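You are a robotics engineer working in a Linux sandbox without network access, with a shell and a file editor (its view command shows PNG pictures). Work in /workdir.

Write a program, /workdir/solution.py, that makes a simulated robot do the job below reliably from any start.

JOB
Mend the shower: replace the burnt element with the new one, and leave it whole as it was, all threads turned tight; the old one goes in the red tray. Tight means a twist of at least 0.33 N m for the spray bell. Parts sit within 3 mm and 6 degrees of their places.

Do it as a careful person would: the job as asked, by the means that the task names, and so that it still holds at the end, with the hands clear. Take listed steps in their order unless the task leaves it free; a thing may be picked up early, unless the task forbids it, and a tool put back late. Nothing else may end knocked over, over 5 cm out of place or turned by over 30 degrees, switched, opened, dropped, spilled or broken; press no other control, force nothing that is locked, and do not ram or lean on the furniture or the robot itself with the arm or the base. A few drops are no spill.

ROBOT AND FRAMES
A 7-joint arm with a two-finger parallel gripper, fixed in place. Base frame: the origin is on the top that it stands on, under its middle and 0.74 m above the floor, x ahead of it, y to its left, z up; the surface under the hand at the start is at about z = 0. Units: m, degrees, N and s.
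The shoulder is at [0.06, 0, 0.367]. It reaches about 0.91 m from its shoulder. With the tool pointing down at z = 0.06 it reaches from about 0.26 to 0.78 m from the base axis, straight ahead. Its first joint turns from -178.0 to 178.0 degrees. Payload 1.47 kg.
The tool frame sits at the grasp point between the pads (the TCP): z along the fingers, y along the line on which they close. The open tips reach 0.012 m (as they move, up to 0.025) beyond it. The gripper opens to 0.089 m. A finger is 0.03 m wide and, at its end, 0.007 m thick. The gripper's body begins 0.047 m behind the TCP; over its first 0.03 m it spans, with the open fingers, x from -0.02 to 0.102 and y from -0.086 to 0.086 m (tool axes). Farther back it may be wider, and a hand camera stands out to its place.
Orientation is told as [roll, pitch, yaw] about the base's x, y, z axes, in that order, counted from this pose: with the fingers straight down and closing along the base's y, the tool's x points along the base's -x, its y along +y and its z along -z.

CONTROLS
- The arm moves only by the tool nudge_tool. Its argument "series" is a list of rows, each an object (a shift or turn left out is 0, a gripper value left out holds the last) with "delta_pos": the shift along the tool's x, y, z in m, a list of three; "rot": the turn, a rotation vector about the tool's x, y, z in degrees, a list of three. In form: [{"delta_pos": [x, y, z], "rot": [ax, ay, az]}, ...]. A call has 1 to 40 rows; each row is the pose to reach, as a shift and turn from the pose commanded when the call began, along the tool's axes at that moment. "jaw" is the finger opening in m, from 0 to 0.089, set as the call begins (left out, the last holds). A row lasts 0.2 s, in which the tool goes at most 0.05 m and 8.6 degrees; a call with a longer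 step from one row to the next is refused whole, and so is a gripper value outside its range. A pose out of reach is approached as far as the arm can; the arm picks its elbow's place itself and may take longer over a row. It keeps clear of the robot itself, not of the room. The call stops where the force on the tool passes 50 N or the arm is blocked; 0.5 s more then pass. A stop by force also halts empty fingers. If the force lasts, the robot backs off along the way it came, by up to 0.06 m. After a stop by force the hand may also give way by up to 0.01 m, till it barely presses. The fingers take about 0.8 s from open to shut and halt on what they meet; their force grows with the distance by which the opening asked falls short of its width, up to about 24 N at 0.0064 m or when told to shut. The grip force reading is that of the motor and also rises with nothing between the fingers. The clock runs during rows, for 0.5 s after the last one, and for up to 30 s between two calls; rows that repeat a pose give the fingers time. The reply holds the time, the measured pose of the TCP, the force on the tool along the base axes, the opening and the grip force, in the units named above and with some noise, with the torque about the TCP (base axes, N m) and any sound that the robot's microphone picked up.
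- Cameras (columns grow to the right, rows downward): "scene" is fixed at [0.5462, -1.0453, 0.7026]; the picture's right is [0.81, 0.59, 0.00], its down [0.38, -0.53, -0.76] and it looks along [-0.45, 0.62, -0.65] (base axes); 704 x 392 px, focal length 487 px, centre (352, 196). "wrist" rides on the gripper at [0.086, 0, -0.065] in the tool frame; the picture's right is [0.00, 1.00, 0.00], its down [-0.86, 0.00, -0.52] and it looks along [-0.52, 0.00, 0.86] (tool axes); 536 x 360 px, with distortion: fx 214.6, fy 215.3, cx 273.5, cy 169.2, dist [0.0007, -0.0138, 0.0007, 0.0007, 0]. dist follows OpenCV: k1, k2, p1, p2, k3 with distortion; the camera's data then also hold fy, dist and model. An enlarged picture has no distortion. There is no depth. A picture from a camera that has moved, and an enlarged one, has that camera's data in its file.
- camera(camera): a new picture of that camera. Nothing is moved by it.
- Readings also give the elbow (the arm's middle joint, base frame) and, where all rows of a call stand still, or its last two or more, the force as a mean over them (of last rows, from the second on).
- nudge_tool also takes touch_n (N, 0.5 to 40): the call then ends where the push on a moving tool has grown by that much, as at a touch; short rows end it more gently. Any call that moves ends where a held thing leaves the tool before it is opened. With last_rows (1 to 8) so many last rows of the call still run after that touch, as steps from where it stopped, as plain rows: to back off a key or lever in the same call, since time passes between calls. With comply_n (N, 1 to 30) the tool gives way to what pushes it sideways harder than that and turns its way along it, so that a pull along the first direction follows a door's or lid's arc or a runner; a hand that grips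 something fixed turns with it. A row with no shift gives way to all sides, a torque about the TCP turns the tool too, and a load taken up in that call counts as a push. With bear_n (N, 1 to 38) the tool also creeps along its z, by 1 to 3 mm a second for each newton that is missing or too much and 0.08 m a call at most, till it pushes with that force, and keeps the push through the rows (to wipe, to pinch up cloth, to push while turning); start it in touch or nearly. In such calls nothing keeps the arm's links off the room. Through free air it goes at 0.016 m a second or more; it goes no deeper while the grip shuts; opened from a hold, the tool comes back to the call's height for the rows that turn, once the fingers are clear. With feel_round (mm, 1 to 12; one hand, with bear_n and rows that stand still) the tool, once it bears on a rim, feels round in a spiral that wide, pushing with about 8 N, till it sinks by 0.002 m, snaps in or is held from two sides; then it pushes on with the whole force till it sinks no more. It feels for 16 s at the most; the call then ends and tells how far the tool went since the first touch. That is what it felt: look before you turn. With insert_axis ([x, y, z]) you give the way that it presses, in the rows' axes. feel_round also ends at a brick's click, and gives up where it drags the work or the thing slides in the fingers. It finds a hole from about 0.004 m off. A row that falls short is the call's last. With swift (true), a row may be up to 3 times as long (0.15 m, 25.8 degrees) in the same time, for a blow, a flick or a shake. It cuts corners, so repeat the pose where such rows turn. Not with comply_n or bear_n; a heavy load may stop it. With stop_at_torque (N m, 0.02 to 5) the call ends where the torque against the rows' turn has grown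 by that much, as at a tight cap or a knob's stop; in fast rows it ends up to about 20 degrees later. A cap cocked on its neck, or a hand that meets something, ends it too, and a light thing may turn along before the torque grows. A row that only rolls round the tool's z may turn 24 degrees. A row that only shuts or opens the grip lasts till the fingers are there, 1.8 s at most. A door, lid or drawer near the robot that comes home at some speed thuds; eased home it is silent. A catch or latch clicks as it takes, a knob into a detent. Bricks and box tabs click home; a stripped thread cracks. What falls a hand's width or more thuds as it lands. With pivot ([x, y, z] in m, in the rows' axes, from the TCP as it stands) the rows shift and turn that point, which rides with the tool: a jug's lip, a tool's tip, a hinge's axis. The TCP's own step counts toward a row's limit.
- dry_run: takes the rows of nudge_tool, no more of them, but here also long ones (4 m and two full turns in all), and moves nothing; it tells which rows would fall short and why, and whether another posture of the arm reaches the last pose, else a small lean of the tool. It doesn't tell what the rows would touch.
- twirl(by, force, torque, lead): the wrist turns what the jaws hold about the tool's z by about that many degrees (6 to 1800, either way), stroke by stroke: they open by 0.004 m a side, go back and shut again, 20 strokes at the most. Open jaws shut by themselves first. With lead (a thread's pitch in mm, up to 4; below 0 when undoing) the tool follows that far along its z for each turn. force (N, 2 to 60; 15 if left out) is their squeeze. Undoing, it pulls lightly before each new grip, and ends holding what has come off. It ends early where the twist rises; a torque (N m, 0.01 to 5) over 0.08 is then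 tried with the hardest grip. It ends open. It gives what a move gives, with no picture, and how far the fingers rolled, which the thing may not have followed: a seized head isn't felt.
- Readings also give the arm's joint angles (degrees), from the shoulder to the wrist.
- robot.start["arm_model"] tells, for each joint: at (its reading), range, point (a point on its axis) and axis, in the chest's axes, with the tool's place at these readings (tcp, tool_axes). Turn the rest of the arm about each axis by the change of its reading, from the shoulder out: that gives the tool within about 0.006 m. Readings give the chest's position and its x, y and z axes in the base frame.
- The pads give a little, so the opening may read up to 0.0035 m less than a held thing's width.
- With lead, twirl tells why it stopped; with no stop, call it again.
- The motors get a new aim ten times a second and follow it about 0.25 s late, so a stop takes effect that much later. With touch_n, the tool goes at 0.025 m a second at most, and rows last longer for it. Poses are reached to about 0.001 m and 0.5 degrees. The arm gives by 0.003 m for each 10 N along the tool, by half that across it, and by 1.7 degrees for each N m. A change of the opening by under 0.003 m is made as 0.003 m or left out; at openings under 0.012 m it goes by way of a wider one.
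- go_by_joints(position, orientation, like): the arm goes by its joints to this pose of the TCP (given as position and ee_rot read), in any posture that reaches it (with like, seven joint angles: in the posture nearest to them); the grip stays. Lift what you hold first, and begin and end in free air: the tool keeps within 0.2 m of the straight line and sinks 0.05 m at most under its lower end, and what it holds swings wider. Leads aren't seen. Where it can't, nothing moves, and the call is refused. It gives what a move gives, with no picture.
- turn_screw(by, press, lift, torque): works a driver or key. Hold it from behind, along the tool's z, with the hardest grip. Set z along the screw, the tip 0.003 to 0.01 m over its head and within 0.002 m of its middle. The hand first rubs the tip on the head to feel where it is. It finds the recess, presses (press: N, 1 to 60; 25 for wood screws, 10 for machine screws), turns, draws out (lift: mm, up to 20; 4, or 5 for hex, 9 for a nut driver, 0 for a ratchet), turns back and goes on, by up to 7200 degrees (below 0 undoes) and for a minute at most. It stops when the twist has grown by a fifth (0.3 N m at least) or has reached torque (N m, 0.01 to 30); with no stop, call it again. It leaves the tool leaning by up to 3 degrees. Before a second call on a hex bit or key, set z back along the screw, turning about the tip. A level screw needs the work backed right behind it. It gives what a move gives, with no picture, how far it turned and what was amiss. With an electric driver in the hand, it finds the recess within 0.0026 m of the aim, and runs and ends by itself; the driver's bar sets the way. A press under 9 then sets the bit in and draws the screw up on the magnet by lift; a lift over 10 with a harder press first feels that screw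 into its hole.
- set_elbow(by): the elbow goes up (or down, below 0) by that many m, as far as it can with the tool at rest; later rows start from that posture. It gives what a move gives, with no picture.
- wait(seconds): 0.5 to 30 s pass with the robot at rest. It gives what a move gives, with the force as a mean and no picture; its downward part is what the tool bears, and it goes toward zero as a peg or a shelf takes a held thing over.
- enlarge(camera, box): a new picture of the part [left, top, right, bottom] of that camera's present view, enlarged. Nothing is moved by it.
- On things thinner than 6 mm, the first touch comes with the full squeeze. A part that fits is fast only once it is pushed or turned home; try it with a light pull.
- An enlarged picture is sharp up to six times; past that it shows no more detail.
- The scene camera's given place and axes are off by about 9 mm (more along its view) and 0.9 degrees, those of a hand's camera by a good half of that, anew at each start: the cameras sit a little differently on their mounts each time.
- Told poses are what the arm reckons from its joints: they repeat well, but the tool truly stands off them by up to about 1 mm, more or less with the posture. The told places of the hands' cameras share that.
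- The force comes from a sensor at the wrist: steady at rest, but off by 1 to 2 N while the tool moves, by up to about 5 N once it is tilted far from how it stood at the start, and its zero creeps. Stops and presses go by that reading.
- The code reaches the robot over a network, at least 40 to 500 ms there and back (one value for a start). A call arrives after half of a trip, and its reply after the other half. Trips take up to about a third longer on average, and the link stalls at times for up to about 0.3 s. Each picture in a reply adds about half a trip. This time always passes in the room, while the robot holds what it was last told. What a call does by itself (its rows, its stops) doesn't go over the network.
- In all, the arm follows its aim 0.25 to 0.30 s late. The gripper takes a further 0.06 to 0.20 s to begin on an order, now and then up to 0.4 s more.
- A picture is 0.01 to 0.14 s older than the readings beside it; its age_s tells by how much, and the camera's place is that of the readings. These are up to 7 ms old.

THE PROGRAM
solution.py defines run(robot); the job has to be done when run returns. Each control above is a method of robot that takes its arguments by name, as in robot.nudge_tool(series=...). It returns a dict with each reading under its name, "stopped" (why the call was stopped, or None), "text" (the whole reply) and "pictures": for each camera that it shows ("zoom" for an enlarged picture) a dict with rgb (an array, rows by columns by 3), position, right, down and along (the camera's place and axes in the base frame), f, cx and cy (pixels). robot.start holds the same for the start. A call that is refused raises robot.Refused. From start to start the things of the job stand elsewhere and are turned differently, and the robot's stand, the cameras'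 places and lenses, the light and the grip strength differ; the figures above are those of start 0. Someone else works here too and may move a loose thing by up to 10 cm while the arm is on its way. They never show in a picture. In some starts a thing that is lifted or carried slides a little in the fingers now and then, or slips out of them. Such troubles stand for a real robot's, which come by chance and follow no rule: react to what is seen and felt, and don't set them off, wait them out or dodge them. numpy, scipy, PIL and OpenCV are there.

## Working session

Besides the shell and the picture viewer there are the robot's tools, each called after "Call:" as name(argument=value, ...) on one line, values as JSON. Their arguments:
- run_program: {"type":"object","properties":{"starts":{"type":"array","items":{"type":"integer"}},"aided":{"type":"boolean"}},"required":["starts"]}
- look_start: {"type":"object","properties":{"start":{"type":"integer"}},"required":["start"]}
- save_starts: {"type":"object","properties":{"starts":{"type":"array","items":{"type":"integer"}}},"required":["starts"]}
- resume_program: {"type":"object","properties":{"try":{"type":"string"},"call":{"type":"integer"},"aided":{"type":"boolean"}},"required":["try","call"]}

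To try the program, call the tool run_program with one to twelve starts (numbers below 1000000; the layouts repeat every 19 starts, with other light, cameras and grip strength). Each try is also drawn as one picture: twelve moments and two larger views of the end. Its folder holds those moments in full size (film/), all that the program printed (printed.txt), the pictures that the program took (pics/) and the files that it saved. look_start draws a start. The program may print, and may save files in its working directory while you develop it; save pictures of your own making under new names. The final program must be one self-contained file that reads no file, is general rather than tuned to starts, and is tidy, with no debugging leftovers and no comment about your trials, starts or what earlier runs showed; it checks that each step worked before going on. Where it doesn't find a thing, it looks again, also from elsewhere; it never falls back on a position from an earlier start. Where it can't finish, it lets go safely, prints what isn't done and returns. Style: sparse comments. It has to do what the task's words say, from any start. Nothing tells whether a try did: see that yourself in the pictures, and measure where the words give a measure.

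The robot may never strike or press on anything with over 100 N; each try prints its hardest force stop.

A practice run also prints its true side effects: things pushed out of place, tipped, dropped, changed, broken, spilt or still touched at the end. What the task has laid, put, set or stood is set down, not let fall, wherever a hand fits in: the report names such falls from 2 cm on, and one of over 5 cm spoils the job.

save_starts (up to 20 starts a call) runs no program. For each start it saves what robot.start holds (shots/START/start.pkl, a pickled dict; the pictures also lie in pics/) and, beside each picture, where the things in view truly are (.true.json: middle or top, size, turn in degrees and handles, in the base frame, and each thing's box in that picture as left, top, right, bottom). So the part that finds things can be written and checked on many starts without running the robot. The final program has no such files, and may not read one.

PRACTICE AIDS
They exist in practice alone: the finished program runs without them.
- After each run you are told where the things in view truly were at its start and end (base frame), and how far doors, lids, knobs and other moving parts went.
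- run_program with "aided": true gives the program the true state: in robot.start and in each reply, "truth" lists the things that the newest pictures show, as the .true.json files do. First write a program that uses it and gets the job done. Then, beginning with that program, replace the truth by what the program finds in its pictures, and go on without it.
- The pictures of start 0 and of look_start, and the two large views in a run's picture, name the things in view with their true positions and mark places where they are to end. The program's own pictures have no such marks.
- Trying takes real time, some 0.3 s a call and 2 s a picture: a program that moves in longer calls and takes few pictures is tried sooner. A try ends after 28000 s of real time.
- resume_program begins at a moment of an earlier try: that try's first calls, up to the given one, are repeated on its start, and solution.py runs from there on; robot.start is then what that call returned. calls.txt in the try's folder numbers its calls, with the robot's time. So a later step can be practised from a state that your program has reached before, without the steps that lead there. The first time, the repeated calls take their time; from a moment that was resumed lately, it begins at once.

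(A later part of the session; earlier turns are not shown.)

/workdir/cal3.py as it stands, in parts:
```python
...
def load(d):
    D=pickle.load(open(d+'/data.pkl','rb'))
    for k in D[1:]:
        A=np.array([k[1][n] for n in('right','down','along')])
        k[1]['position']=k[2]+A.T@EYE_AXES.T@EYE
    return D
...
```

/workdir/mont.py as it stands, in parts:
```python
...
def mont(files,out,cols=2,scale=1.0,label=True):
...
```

View /workdir/v/a.png

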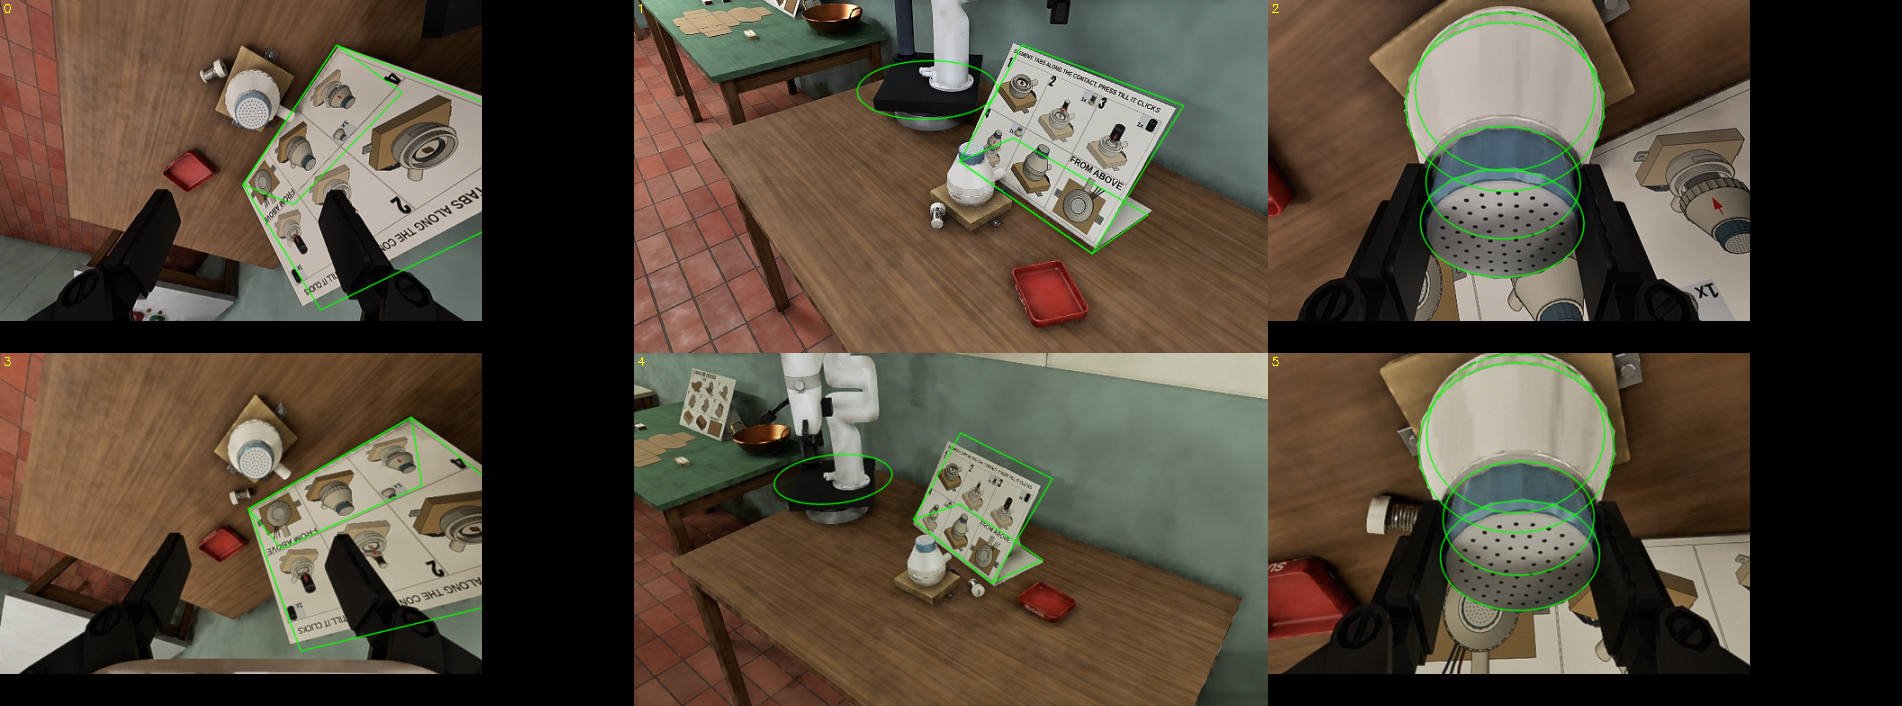

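```bash
cd /workdir && ls && cat base.py && cat exp.py && cat vis.py && cat cal.py && cat cal3.py
```

```text
base.py
cal.py
cal2.py
cal3.py
exp.py
fixes.pkl
geo.py
geo2.py
geo3.py
mont.py
pics
runs
shots
show.sh
solution.py
st.py
start0
v
vis.py
import numpy as np, cv2
from scipy.spatial.transform import Rotation as Rot
R0=np.diag([-1.,1,-1]); UP=np.array([0,0,1.])
def unit(v):
    v=np.asarray(v,float); return v/np.linalg.norm(v)
def rz(a): return Rot.from_euler('z',a,degrees=True).as_matrix()
def rv(ax,a): return Rot.from_rotvec(unit(ax)*np.radians(a)).as_matrix()
def down(yaw,lean=(0,0,0)): return Rot.from_rotvec(lean,degrees=True).as_matrix()@rz(yaw)@R0
def wrap(a,p=360): return (a+p/2)%p-p/2
def split(R):
    c=np.cross(-UP,R[:,2]); s=np.linalg.norm(c)
    lean=c/max(s,1e-9)*np.degrees(np.arctan2(s,-R[2,2]))
    M=Rot.from_rotvec(-lean,degrees=True).as_matrix()@R@R0
    return np.degrees(np.arctan2(M[1,0],M[0,0])),lean
def mid_yaw(p): return np.degrees(np.arctan2(p[1],p[0]-0.06))+180
class Arm:
    def __init__(s,robot):
        s.robot=robot; s.truth={}; s.take(robot.start if "position" in robot.start else robot.wait(seconds=0.5))
        s.tr(robot.start); s.cp,s.cR=s.p.copy(),s.R.copy()
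    def tr(s,r):
        for t in r.get('truth',[]) or []: s.truth[t['name']]=t
    def take(s,r):
        s.r=r; s.p=np.array(r['position'],float)
        s.R=Rot.from_euler('xyz',r['ee_rot'],degrees=True).as_matrix()@R0
        s.q=np.array(r['joint angles'])
        return r
    def log(s,tag,r):
        t=r['text'].split('\n')
        skip=('joints allow','stopped in','elbow','chest','time','position','ee_rot','wrist_force','torque','opening','gripper_force','joint angles','mean force')
        print(tag[:5],r['time'],r['position'],r['ee_rot'],'F',r.get('mean force',r['wrist_force']),'T',r['torque'],'o',r['opening'],r['gripper_force'],'q',[int(x) for x in r['joint angles'][2::2]],(r['stopped'] or '')[:70],*[x for x in t if not x.startswith(skip)])
    def call(s,name,**k):
        r=getattr(s.robot,name)(**k); s.take(r); s.tr(r); s.log(name,r)
        if name!='nudge_tool': s.cp,s.cR=s.p.copy(),s.R.copy()
        return r
    def run(s,poses,**k):
        rows=[dict(delta_pos=(s.cR.T@(p-s.cp)).tolist(),rot=Rot.from_matrix(s.cR.T@R).as_rotvec(degrees=True).tolist()) for p,R in poses]
        r=s.call('nudge_tool',series=rows,**k)
        if r['stopped'] or 'bear_n' in k or 'out of reach' in r['text']: s.cp,s.cR=s.p.copy(),s.R.copy()
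        else: s.cp,s.cR=poses[-1]
        return r
    def move(s,p=None,R=None,step=0.04,turn=8,hold=0,**k):
        p=s.cp if p is None else np.asarray(p,float); R=s.cR if R is None else R
        y0,l0=split(s.cR); y1,l1=split(R)
        m0=mid_yaw(s.cp)-s.q[6]; y0=m0+wrap(y0-m0); m1=mid_yaw(p); y1=m1+wrap(y1-m1)
        n=max(1,int(np.ceil(max(np.linalg.norm(p-s.cp)/step,np.hypot(y1-y0,np.linalg.norm(l1-l0))/turn))))
        P=[(s.cp+(p-s.cp)*t,down(y0+(y1-y0)*t,l0+(l1-l0)*t)) for t in np.arange(1,n+1)/n]
        P+=[P[-1]]*hold
        for i in range(0,len(P),20):
            r=s.run(P[i:i+20],**k)
            if r['stopped']: break
        return r
    def rel(s,d=(0,0,0),w=(0,0,0),n=1,hold=0,**k):
        d=np.array(d,float); w=np.array(w,float)
        rows=[dict(delta_pos=(d*i/n).tolist(),rot=(w*i/n).tolist()) for i in range(1,n+1)]
        rows+=[rows[-1]]*hold
        r=s.call('nudge_tool',series=rows,**k)
        if r['stopped'] or 'bear_n' in k or 'out of reach' in r['text']: s.cp,s.cR=s.p.copy(),s.R.copy()
        else: s.cp,s.cR=s.cp+s.cR@d,s.cR@Rot.from_rotvec(w,degrees=True).as_matrix()
        return r
    def jaw(s,o): return s.rel(jaw=o)
    def cam(s,name):
        r=s.robot.camera(camera=name); s.tr(r); return r['pictures'][name]
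    def zoom(s,name,P,size,pic):
        u,dist=project(pic,P),np.linalg.norm(np.array(P)-pic['position'])
        h=size/2*pic['f']/dist; H,W=pic['rgb'].shape[:2]
        w=h*W/H
        b=[u[0]-w,u[1]-h,u[0]+w,u[1]+h]
        b=[int(max(0,b[0])),int(max(0,b[1])),int(min(W,b[2])),int(min(H,b[3]))]
        r=s.robot.enlarge(camera=name,box=b); s.tr(r); return r['pictures']['zoom']
def project(pic,P):
    d=np.asarray(P,float)-pic['position']; z=d@pic['along']
    return np.stack([pic['cx']+pic['f']*(d@pic['right'])/z,pic['cy']+pic.get('fy',pic['f'])*(d@pic['down'])/z],-1)
def look(a,P=None,size=None):
    if not hasattr(a,'mount'):
        s=a.robot.start['pictures']['wrist']
        R=Rot.from_euler('xyz',a.robot.start['ee_rot'],degrees=True).as_matrix()@R0; p=np.array(a.robot.start['position'])
        a.mount=dict(s); a.m=(R.T@(s['position']-p),[R.T@s[k] for k in('right','down','along')])
    pic=dict(a.mount); pic['position']=a.p+a.R@a.m[0]
    for k,v in zip(('right','down','along'),a.m[1]): pic[k]=a.R@v
    if P is None:
        H,W=pic['rgb'].shape[:2]
        r=a.robot.enlarge(camera='wrist',box=[0,0,W,H]); a.tr(r); return r['pictures']['zoom']
    return a.zoom('wrist',P,size,pic)
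import pickle
def run(robot):
    a=Arm(robot); a.log=lambda *x:None
    out=[]
    def keep(tag,pic): out.append((tag,pic,a.p.copy(),a.R.copy(),a.q.copy(),dict(a.truth)))
    if 'spray bell' not in a.truth: return
    B=np.array(a.truth['spray bell']['centre']); B[2]=0.148; m=mid_yaw(B)
    keep('scene',robot.start['pictures']['scene'])
    s=-1 if a.q[6]>0 else 1
    for k in (s,0,-s):
        a.move([B[0],B[1],0.33],down(m+120*k),hold=1); keep('wide',look(a)); keep('cal',look(a,B,0.09))
    for k in (-s,0,s):
        a.move([B[0],B[1],0.185],down(m+120*k),hold=1); keep('cal',look(a,B,0.075))
    a.move([B[0],B[1],0.153],down(m+s*90),hold=2); a.jaw(0); a.rel(hold=1); print(a.p,a.r['mean force']); keep('hand',look(a,B-[0,0,.03],0.14)); a.jaw(0.07)
    a.move([B[0],B[1],0.153],down(m),hold=2); a.jaw(0); a.rel(hold=1);print(a.p,a.r['mean force']); keep('hand',look(a,B-[0,0,.03],0.14)); a.jaw(0.089)
    a.move([B[0],B[1],0.22])
    E=np.array(a.truth['new element']['centre']); P=E.copy(); P[2]=0.2
    r=np.hypot(E[0]-0.06,E[1])
    if r>0.68: P[:2]=[0.06,0]+(E[:2]-[0.06,0])*0.68/r
    a.move(P,down(mid_yaw(E)),hold=1); keep('el',look(a,E,0.12)); keep('wide2',look(a))
    print(a.truth['new element'])
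    pickle.dump(out,open('data.pkl','wb'))
import numpy as np, cv2
from scipy.optimize import least_squares
from scipy.spatial.transform import Rotation as Rot
class View:
    def __init__(s,pic,fix=np.zeros(6)):
        s.pic=pic; s.rgb=pic['rgb']; s.f=np.array([pic['f'],pic.get('fy',pic['f'])]); s.c=np.array([pic['cx'],pic['cy']])-0.5
        A=np.array([pic['right'],pic['down'],pic['along']],float)
        s.pos=np.array(pic['position'])+fix[:3]@A
        s.axes=Rot.from_rotvec(fix[3:]).as_matrix()@A
    def project(s,P):
        d=(np.asarray(P,float)-s.pos)@s.axes.T
        return s.c+s.f*d[...,:2]/np.maximum(d[...,2:],1e-3)
    def on_level(s,uv,z):
        n=(np.asarray(uv,float)-s.c)/s.f
        d=np.concatenate([n,np.ones_like(n[...,:1])],-1)@s.axes
        return s.pos+d*(z-s.pos[2])/d[...,2:]
def logs(rgb,blur=0.8):
    x=np.log(cv2.GaussianBlur(rgb.astype(np.float32),(0,0),blur)+6)
    return x[...,0]-x[...,1],x[...,2]-x[...,1],x[...,1]
import pickle,glob
from vis import *
np.set_printoptions(precision=2,suppress=True,linewidth=200)
PITCH=0.00478
HOLES=np.array([k*np.exp(2j*np.pi*j/(6*k)) for k in range(1,5) for j in range(6*k)])
def holes(v,C):
    mm=v.f[0]/((C-v.pos)@v.axes[2])/1000
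    g=cv2.GaussianBlur(v.rgb[...,1].astype(np.float32),(0,0),0.7)
    k=int(3.2*mm)|1
    bg=cv2.morphologyEx(g,cv2.MORPH_CLOSE,cv2.getStructuringElement(cv2.MORPH_ELLIPSE,(k,k)))
    n,lab,st,cen=cv2.connectedComponentsWithStats((g<0.68*bg).astype(np.uint8))
    a=st[:,4]/mm**2
    p=cen[(a>0.3)&(a<3)&(st[:,2:4].max(1)<2.6*mm)]
    Z=v.on_level(p,C[2])@[1,1j,0]
    ok=((np.abs(Z[:,None]-Z)<0.0075).sum(1)>=3)&(np.abs(Z-C@[1,1j,0])<0.036)
    p,Z=p[ok],Z[ok]
    c0=np.median(Z.real)+1j*np.median(Z.imag)
    g=np.arange(-0.005,0.0051,0.0005); cs=c0+(g[:,None]+1j*g).ravel()
    r=np.abs(Z-cs[:,None])/PITCH
    c=cs[np.argmax(np.exp(-((r-np.clip(r.round(),1,4))/0.15)**2).sum(1))]
    ys=np.exp(1j*np.radians(np.arange(0,60,1.5)))
    d=np.abs((Z-c)[None,:,None]-ys[:,None,None]*HOLES*PITCH)
    i=np.argmax(np.exp(-(d.min(2)/0.001)**2).sum(1))
    ok=d[i].min(1)<0.0018
    return p[ok],HOLES[d[i].argmin(1)][ok],c,np.angle(ys[i])
if __name__=='__main__':
  fixes={}
  for d in sorted(glob.glob('runs/012_*')):
    D=pickle.load(open(d+'/data.pkl','rb'))
    pics=[x[1] for x in D if x[0]=='cal']
    B=np.array(D[-1][5]['spray bell']['centre']); B[2]=0.148
    M=[holes(View(p),B) for p in pics]
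    y0=M[0][3]
    pat=[m[1]*np.exp(1j*np.radians(60*np.round(np.degrees(m[3]-y0)/60))) for m in M]
    def res(x,split=False):
        o=[]
        for p,m,h in zip(pics,M,pat):
            e=(View(p,x[:6]).on_level(m[0],x[10])@[1,1j,0]-(x[6]+1j*x[7]+h*x[9]*np.exp(1j*x[8])))*1000
            o.append(np.r_[e.real,e.imag])
        if split: return o
        return np.concatenate(o+[x[:3]/0.005*.3,x[3:6]/0.009*.3,[(x[10]-0.148)*1e5]])
    s=least_squares(res,np.r_[np.zeros(6),B[:2],y0,PITCH,0.148],x_scale=0.001,loss='soft_l1',f_scale=0.3)
    x=s.x; fixes[d]=x
    hs=[k[2] for k in D if k[0]=='hand']
    print(d[9:],[len(m[0]) for m in M],x[:3]*1000,np.degrees(x[3:6]),(x[6:8]-B[:2])*1000,'%.1f %.3f'%(np.degrees(x[8]),x[9]*1000),np.array([np.sqrt(np.mean(r**2)) for r in res(x,True)]),(np.mean(hs,0)[:2]-x[6:8])*1000)
  pickle.dump(fixes,open('fixes.pkl','wb'))
from cal import *
EYE=np.array([0.086,0,-0.065]); EYE_AXES=Rot.from_euler('y',-31.15,degrees=True).as_matrix()@np.array([[0,1,0],[-1,0,0],[0,0,1.]]).T
def load(d):
    D=pickle.load(open(d+'/data.pkl','rb'))
    for k in D[1:]:
        A=np.array([k[1][n] for n in('right','down','along')])
        k[1]['position']=k[2]+A.T@EYE_AXES.T@EYE
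    return D
if __name__=='__main__':
  print(EYE_AXES.T)
  fixes={}
  for d in sorted(glob.glob('runs/012_*')):
    D=load(d)
    pics=[x[1] for x in D if x[0]=='cal']
    B=np.array(D[-1][5]['spray bell']['centre']); B[2]=0.148
    x=np.r_[np.zeros(6),B[:2],np.radians(D[-1][5]['spray bell']['yaw'])]
    for n in (3,6):
      M=[holes(View(p,x[:6]),B) for p in pics[:n]]
      y0=x[8]
      pat=[m[1]*np.exp(1j*np.radians(60*np.round(np.degrees(m[3]-y0)/60))) for m in M]
      def res(x,split=False):
        o=[]
        for p,m,h in zip(pics,M,pat):
            e=(View(p,x[:6]).on_level(m[0],0.148)@[1,1j,0]-(x[6]+1j*x[7]+h*0.0048*np.exp(1j*x[8])))*1000
            o.append(np.r_[e.real,e.imag])
        if split: return o
        return np.concatenate(o+[x[:3]/0.005,x[3:6]/0.006*2])
      x=least_squares(res,x,x_scale=0.001,loss='linear').x
    fixes[d]=x
    hs=[k[2] for k in D if k[0]=='hand']
    o=[]
    for k in D:
        if k[0] in('hand',):
            v=View(k[1],x[:6]); m=holes(v,B)
            Z=v.on_level(m[0],0.148)@[1,1j,0]
            A=np.c_[np.ones(len(Z)),m[1]]; c=np.linalg.lstsq(A,Z,rcond=None)[0]
            C=np.array([c[0].real,c[0].imag,0.148])
            o.append(f"| tool {(k[3].T@(C-k[2]))[:2]*1000} s{abs(c[1])*1000:.2f}")
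    print(d[9:],x[:3]*1000,np.degrees(x[3:6]),(x[6:8]-B[:2])*1000,'%.1f'%(np.degrees(x[8])),np.array([np.sqrt(np.mean(r**2)) for r in res(x,True)]),(np.mean(hs,0)[:2]-x[6:8])*1000,*o)
  pickle.dump(fixes,open('fixes.pkl','wb'))
```

```bash
cd /workdir && cat geo.py geo2.py mont.py show.sh; ls runs; ls shots/0 shots/0/pics; cat shots/0/pics/*scene*.true.json | head -c 3000
```

```text
from cal3 import *
import json
from mont import mont
fixes=pickle.load(open('fixes.pkl','rb'))
def ortho(v,C,yaw,z,half,n=500,grid=0.01):
    g=np.linspace(-half,half,n); X,Y=np.meshgrid(g,-g)
    w=(X+1j*Y)*np.exp(1j*np.radians(yaw))
    P=np.dstack([C[0]+w.real,C[1]+w.imag,np.full_like(X,z)])
    uv=v.project(P).astype(np.float32)
    im=cv2.remap(v.rgb[...,::-1].copy(),uv[...,0],uv[...,1],cv2.INTER_CUBIC)
    if grid:
      for t in np.arange(-int(half/grid),int(half/grid)+1):
        k=int(round((t*grid+half)/(2*half)*(n-1))); o=im.copy(); col=(0,255,0) if t%5==0 else (255,255,0)
        cv2.line(o,(k,0),(k,n),col); cv2.line(o,(0,k),(n,k),col); im=cv2.addWeighted(o,.35,im,.65,0)
    return im
def picfile(f):
    p=json.load(open(f[:-4]+'.json')); p['rgb']=cv2.imread(f)[...,::-1].copy()
    return {k:np.array(v) if isinstance(v,list) else v for k,v in p.items()}
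if __name__=='__main__':
    d='runs/012_start10'; D=load(d); x=fixes[d]
    W=[View(k[1],x[:6]) for k in D if k[0] in('wide','wide2')]; C=[View(k[1],x[:6]) for k in D if k[0] in('cal','hand','el')]
    ims=[ortho(W[0],x[6:8],-135,0.025,0.11),ortho(W[1],x[6:8],-135,0.025,0.11),ortho(W[3],x[6:8],-135,0.025,0.11),ortho(W[3],x[6:8],-135,0.0,0.11)]
    d='runs/012_start12'; D=load(d); x=fixes[d]
    W=[View(k[1],x[:6]) for k in D if k[0] in('wide','wide2')]
    ims+=[ortho(w,x[6:8],-45,0.0,0.6,grid=0.05) for w in W[:3]]+[ortho(View(D[0][1]),x[6:8],-45,0.0,0.6,grid=0.05)]
    mont(ims,'v/a.png',4,1)
from geo import *
x=fixes['runs/012_start0']; d=np.array([0.0,0,0])
D=pickle.load(open('runs/012_start0/data.pkl','rb')); D2=load('runs/012_start0')
off=np.mean([a[1]['position']-b[1]['position'] for a,b in zip(D2[1:],D[1:])],0); print(off)
def V(f):
    p=picfile(f); p['position']=p['position']+off; return View(p,x[:6])
def overlay(v,rings,boxes=(),k=2):
    im=cv2.resize(v.rgb[...,::-1],None,fx=k,fy=k,interpolation=cv2.INTER_CUBIC)
    for P in list(rings)+list(boxes):
        uv=((v.project(P)+.5)*k-.5)
        cv2.polylines(im,[(uv*16).round().astype(np.int32)],True,(0,255,0),1,cv2.LINE_AA,4)
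    return im
def ring(C,r,z,ax=np.array([0,0,1.])):
    a=np.linspace(0,2*np.pi,48,endpoint=False); e1=np.cross(ax,[0.3,1,0]); e1/=np.linalg.norm(e1); e2=np.cross(ax,e1)
    return C+ax*z+r*(np.outer(np.cos(a),e1)+np.outer(np.sin(a),e2))
def rect(C,yaw,x0,x1,w,z):
    q=np.array([x0-1j*w,x1-1j*w,x1+1j*w,x0+1j*w])*np.exp(1j*np.radians(yaw))
    return np.c_[C[0]+q.real,C[1]+q.imag,np.full(4,z)]
S=np.r_[x[6:8],0]
if __name__=='__main__':
  ims=[]
  for f in ('runs/007_start0/pics/102_zoom.png','runs/007_start0/pics/105_zoom.png'):
    ims.append(overlay(V(f),[ring(S,0.0245,0.069),ring(S,0.0275,0.069),ring(S,0.036,0.078)],[rect(S,-45,-.007,.007,.002,0.062),rect(S,-45,-.007,.007,.002,0.070),rect(S,-45,-.007,.007,.001,0.072)]))
  E=S+[0,0,0.062]
  ims.append(overlay(V('runs/010_start0/pics/176_zoom.png'),[ring(E,.016,0.001),ring(E,.016,.014),ring(E,.0125,.045),ring(E,.0125,.049),ring(S,0.04,0.078),ring(S,0.05,0.062)],[rect(S,-45,.011,.016,.003,0.0775)]))
  ims.append(overlay(V('runs/005_start0/pics/038_zoom.png'),[ring(E,.023,0.0),ring(E,.023,.054),ring(E,.0215,.056)]))
  mont(ims,'v/a.png',2,0.9)
import sys, cv2, numpy as np
def mont(files,out,cols=2,scale=1.0,label=True):
    ims=[cv2.imread(f) if isinstance(f,str) else f for f in files]
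    if scale!=1: ims=[cv2.resize(i,None,fx=scale,fy=scale,interpolation=cv2.INTER_CUBIC if scale>1 else cv2.INTER_AREA) for i in ims]
    h=max(i.shape[0] for i in ims); w=max(i.shape[1] for i in ims)
    rows=(len(ims)+cols-1)//cols
    M=np.zeros((rows*h,cols*w,3),np.uint8)
    for k,i in enumerate(ims):
        r,c=divmod(k,cols); M[r*h:r*h+i.shape[0],c*w:c*w+i.shape[1]]=i
        if label:
            t=files[k][-28:] if isinstance(files[k],str) else str(k)
            cv2.putText(M,t,(c*w+3,r*h+12),0,0.4,(0,255,255),1)
    cv2.imwrite(out,M)
if __name__=='__main__':
    mont(sys.argv[4:],sys.argv[1],int(sys.argv[2]),float(sys.argv[3]))
#!/bin/bash
d=$(ls -d runs/* | tail -1); python3 mont.py v/a.png ${1:-2} ${2:-1} $(ls $d/pics/*.png | grep -v 000_ | grep -E "${3:-zoom}")
002_start0
003_start0
004_start0
005_start0
006_start0
007_start0
008_start0
009_start0
010_start0
011_start0
012_start0
012_start1
012_start10
012_start12
012_start15
012_start16
012_start17
012_start4
012_start5
012_start6
012_start7
012_start8
shots/0:
pics
start.pkl

shots/0/pics:
000_scene.json
000_scene.png
000_scene.true.json
000_wrist.json
000_wrist.png
000_wrist.true.json
{"time_s": 0.0, "things": [{"name": "new element", "centre": [0.128, -0.567, 0.015], "size": [0.032, 0.032, 0.048], "yaw": -64.0, "tilt": 95, "foot_top_z": [-0.003, 0.033], "box": [309, 236, 329, 265]}, {"name": "spray bell", "centre": [0.219, -0.488, 0.105], "size": [0.101, 0.101, 0.086], "yaw": -45.0, "tilt": 0, "foot_top_z": [0.062, 0.148], "box": [355, 185, 412, 250]}, {"name": "scrap tray", "top": [0.301, -0.647, 0.004], "size": [0.114, 0.094], "yaw": 48.0}]}
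```

```bash
cd /workdir && python3 mont.py v/a.png 3 0.85 $(for i in 0 1 2 3 4 5 6 7 8 9 10 11; do echo shots/$i/pics/000_scene.png; done) && python3 - <<'E'
import json,pickle,numpy as np
for i in range(19):
    s=pickle.load(open(f'shots/{i}/start.pkl','rb'))
    T={}
    for c in ('scene','wrist'):
        for t in json.load(open(f'shots/{i}/pics/000_{c}.true.json'))['things']: T[t['name']]=t
    print(i,s['position'],[int(x) for x in s['joint angles']],s['pictures']['scene']['position'])
    print('    ',{k:(v.get('centre',v.get('top'))[:2],v['yaw']) for k,v in T.items()})
print(s.keys()); print(s['pictures']['wrist'].keys()); print(s['arm_model'])
E
```

```text
0 [0.0235, -0.4135, 0.3654] [-100, -11, 5, 122, 1, 68, 84] [ 0.5462 -1.0453  0.7026]
     {'new element': ([0.128, -0.567], -64.0), 'spray bell': ([0.219, -0.488], -45.0), 'scrap tray': ([0.301, -0.647], 48.0)}
1 [0.3734, -0.3779, 0.327] [-49, 4, 0, 112, 0, 63, 129] [-0.2474 -0.4822  0.8597]
     {'new element': ([0.324, -0.521], -179.0), 'spray bell': ([0.184, -0.382], -45.0), 'scrap tray': ([0.409, -0.603], -64.0), 'shower leaflet': ([0.352, -0.143], -40.0), 'red tray': ([0.409, -0.603], -64.0)}
2 [0.0737, -0.353, 0.3961] [-94, -24, 5, 129, 2, 75, 89] [ 0.1787 -1.4308  0.9492]
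     {'new element': ([0.186, -0.478], 25.0), 'spray bell': ([0.219, -0.346], -45.0), 'scrap tray': ([0.392, -0.617], -42.0)}
3 [0.4164, -0.2833, 0.4144] [-26, -4, -11, 107, 0, 77, 142] [ 0.2038 -1.4599  0.8311]
     {'new element': ([0.4, -0.458], -123.0), 'spray bell': ([0.29, -0.346], -45.0), 'scrap tray': ([0.468, -0.585], -14.0), 'shower leaflet': ([0.413, -0.154], -53.0)}
4 [0.3765, -0.2686, 0.4009] [-47, -12, 6, 117, 1, 74, 138] [ 0.1618 -1.1453  0.6439]
     {'new element': ([0.348, -0.537], -110.0), 'spray bell': ([0.184, -0.453], -45.0), 'scrap tray': ([0.265, -0.631], -26.0), 'shower leaflet': ([0.357, -0.264], -61.0)}
5 [0.1825, -0.3644, 0.3989] [-77, -18, 5, 123, 1, 74, 106] [ 0.2634 -1.2169  0.6811]
     {'new element': ([0.365, -0.444], 33.0), 'spray bell': ([0.219, -0.417], -45.0), 'scrap tray': ([0.25, -0.668], 6.0), 'shower leaflet': ([0.418, -0.216], -49.0)}
6 [0.2224, -0.3196, 0.3723] [-67, -23, 4, 132, 1, 71, 115] [ 0.6303 -0.9909  0.6971]
     {'new element': ([0.402, -0.449], -74.0), 'spray bell': ([0.29, -0.417], -45.0), 'scrap tray': ([0.458, -0.57], 157.0), 'shower leaflet': ([0.544, -0.327], -35.0)}
7 [0.0351, -0.4403, 0.3978] [-96, -7, 3, 113, 0, 74, 86] [ 0.2509 -1.5677  0.8275]
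     {'new element': ([0.419, -0.535], 103.0), 'spray bell': ([0.29, -0.488], -45.0), 'scrap tray': ([0.594, -0.615], -52.0)}
8 [0.4531, -0.1191, 0.3518] [-53, -14, 33, 125, 8, 67, 155] [ 1.2103 -0.4462  0.6512]
     {'new element': ([0.731, -0.331], -2.0), 'spray bell': ([0.45, -0.24], 0.0), 'scrap tray': ([0.723, -0.224], -18.0), 'shower leaflet': ([0.542, 0.033], 16.0)}
9 [0.428, -0.1759, 0.3287] [-56, -13, 28, 128, 7, 63, 148] [ 0.5494 -1.3672  0.9462]
     {'new element': ([0.222, -0.548], -123.0), 'spray bell': ([0.29, -0.417], -45.0), 'scrap tray': ([0.382, -0.621], -85.0), 'shower leaflet': ([0.474, -0.23], -42.0)}
10 [0.2344, 0.4462, 0.3947] [60, 0, 8, 105, 0, 74, -111] [0.5799 0.8783 0.7028]
     {'new element': ([0.526, 0.347], 17.0), 'spray bell': ([0.573, 0.276], -135.0), 'scrap tray': ([0.401, 0.106], 164.0)}
11 [0.0135, -0.4619, 0.3932] [-96, -2, 0, 109, 0, 73, 84] [ 0.5629 -0.9453  0.7179]
     {'new element': ([0.284, -0.458], -135.0), 'spray bell': ([0.219, -0.346], -45.0), 'scrap tray': ([0.442, -0.495], -36.0)}
12 [0.2975, -0.2969, 0.395] [-56, -19, 4, 125, 1, 74, 127] [ 0.1968 -1.206   0.6457]
     {'new element': ([0.084, -0.481], -85.0), 'spray bell': ([0.149, -0.417], -45.0), 'scrap tray': ([0.304, -0.66], -71.0), 'shower leaflet': ([0.33, -0.315], -46.0)}
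13 [0.0668, -0.4137, 0.3592] [-93, -11, 4, 124, 0, 67, 90] [ 0.3507 -1.1081  0.6986]
     {'new element': ([0.302, -0.571], 149.0), 'spray bell': ([0.184, -0.382], -45.0), 'scrap tray': ([0.403, -0.628], -36.0)}
14 [0.0415, -0.4085, 0.4045] [-97, -13, 4, 118, 1, 75, 86] [ 0.5731 -1.1496  1.1194]
     {'new element': ([0.277, -0.517], 26.0), 'spray bell': ([0.255, -0.382], -45.0), 'scrap tray': ([0.414, -0.548], -54.0)}
15 [0.2946, -0.3376, 0.4195] [-59, -13, 4, 115, 1, 77, 123] [ 0.5414 -1.104   0.5959]
     {'new element': ([0.307, -0.47], -58.0), 'spray bell': ([0.219, -0.417], -45.0), 'scrap tray': ([0.372, -0.574], 43.0), 'shower leaflet': ([0.47, -0.315], -33.0)}
16 [0.2803, -0.3807, 0.4131] [-62, -7, 2, 111, 0, 76, 119] [ 1.0943 -0.77    1.1772]
     {'new element': ([0.657, -0.197], 107.0), 'spray bell': ([0.5, -0.24], 0.0), 'scrap tray': ([0.821, -0.168], -24.0)}
17 [-0.0804, -0.3679, 0.4309] [-117, -16, 5, 116, 1, 79, 67] [ 0.3386 -1.066   0.6761]
     {'new element': ([0.345, -0.505], -156.0), 'spray bell': ([0.149, -0.417], -45.0), 'scrap tray': ([0.245, -0.598], -26.0)}
18 [0.0616, -0.5064, 0.4002] [-88, 5, -1, 98, 0, 76, 90] [ 0.4269 -1.036   0.7843]
     {'new element': ([0.337, -0.564], 170.0), 'spray bell': ([0.29, -0.346], -45.0), 'scrap tray': ([0.454, -0.45], 4.0)}
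dict_keys(['stopped', 'text', 'time', 'position', 'ee_rot', 'wrist_force', 'torque', 'opening', 'gripper_force', 'joint angles', 'elbow', 'chest position', 'chest axes', 'pictures', 'arm_model'])
dict_keys(['position', 'right', 'down', 'along', 'f', 'cx', 'cy', 'fy', 'dist', 'model', 'age_s', 'rgb'])
{'at': [-88.72, 5.35, -1.19, 98.51, 0.1, 76.16, 90.07], 'range': [[-175.0, 175.0], [-116.0, 118.0], [-175.0, 175.0], [-3.0, 181.0], [-175.0, 175.0], [-95.0, 178.0], [-175.0, 175.0]], 'point': [[0.06, 0.0, 0.0], [0.06, 0.0, 0.0], [0.0606, -0.0273, 0.2918], [0.0607, -0.0796, 0.2869], [0.0612, -0.4307, 0.2801], [0.0612, -0.4307, 0.2801], [0.0613, -0.5066, 0.1831]], 'axis': [[0.0, 0.0, 1.0], [0.9998, 0.0223, 0.0], [0.0021, -0.0932, 0.9956], [1.0, 0.0016, -0.0019], [0.0011, -0.9709, -0.2395], [1.0, 0.0011, -0.0002], [-0.0002, 0.0004, -1.0]], 'slides': [False, False, False, False, False, False, False], 'tcp': [0.0613, -0.5066, 0.0333], 'tool_axes': [[-1.0, 0.0, 0.0002], [0.0, 1.0, 0.0004], [-0.0002, 0.0004, -1.0]]}
```

View /workdir/v/a.png

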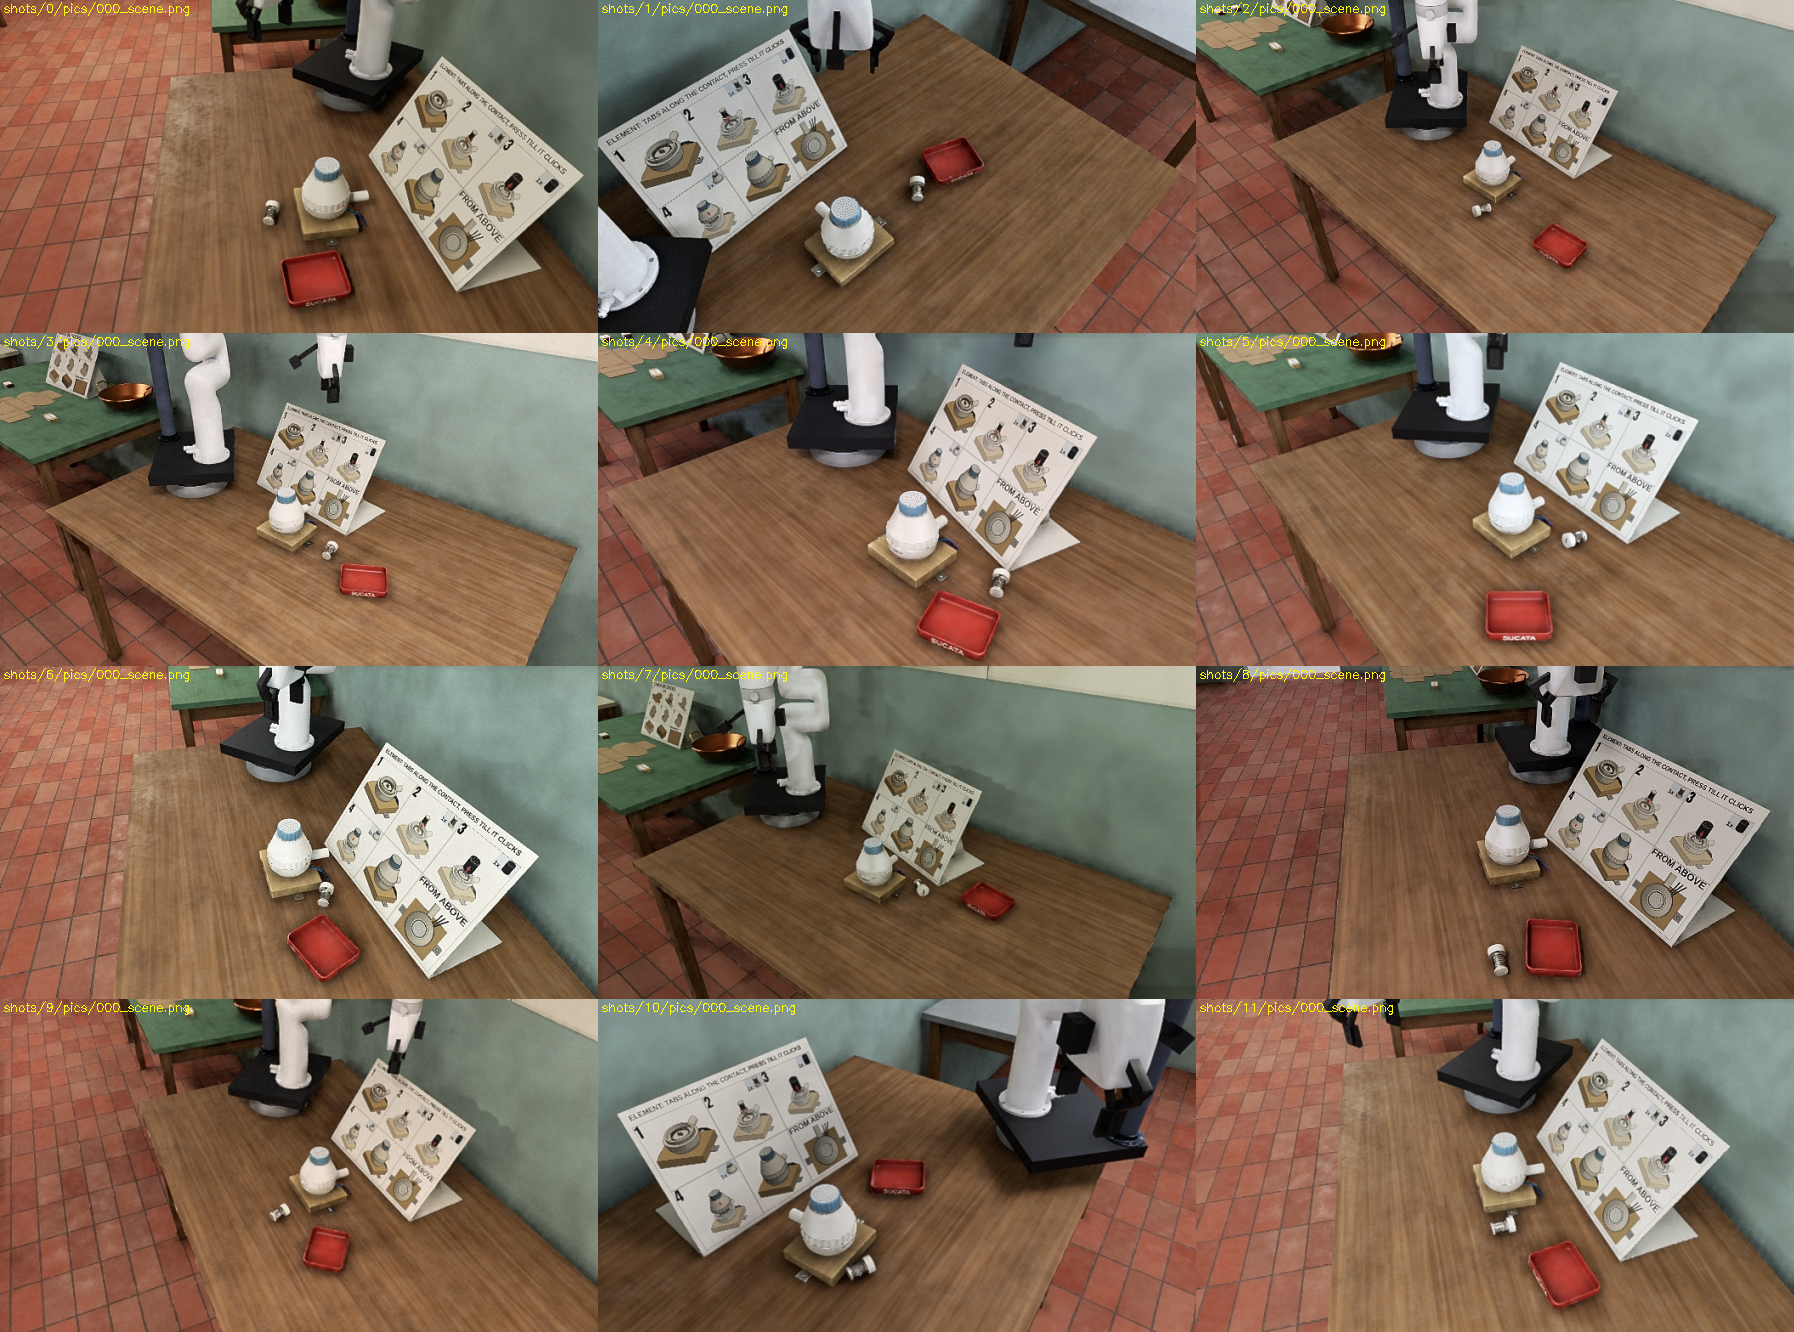

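```bash
cd /workdir && python3 - <<'E'
from geo import *
ims=[]
for s in (10,6,7,8):
    D=load(f'runs/012_start{s}')
    ims+=[k[1]['rgb'][...,::-1] for k in D if k[0] in('wide','el')]
print([i.shape for i in ims[:4]])
mont([cv2.resize(np.ascontiguousarray(i),(480,int(480*i.shape[0]/i.shape[1])),interpolation=cv2.INTER_AREA) for i in ims],'v/a.png',4,1)
E
python3 mont.py v/b.png 4 0.65 runs/005_start0/pics/038_zoom.png runs/006_start0/pics/072_zoom.png runs/007_start0/pics/083_zoom.png runs/007_start0/pics/102_zoom.png runs/007_start0/pics/109_zoom.png runs/009_start0/pics/124_zoom.png runs/009_start0/pics/138_zoom.png runs/010_start0/pics/146_zoom.png runs/010_start0/pics/153_zoom.png runs/010_start0/pics/176_zoom.png runs/010_start0/pics/184_zoom.png runs/010_start0/pics/189_zoom.png
```

```text
[(357, 536, 3), (357, 536, 3), (357, 536, 3), (357, 536, 3)]
```

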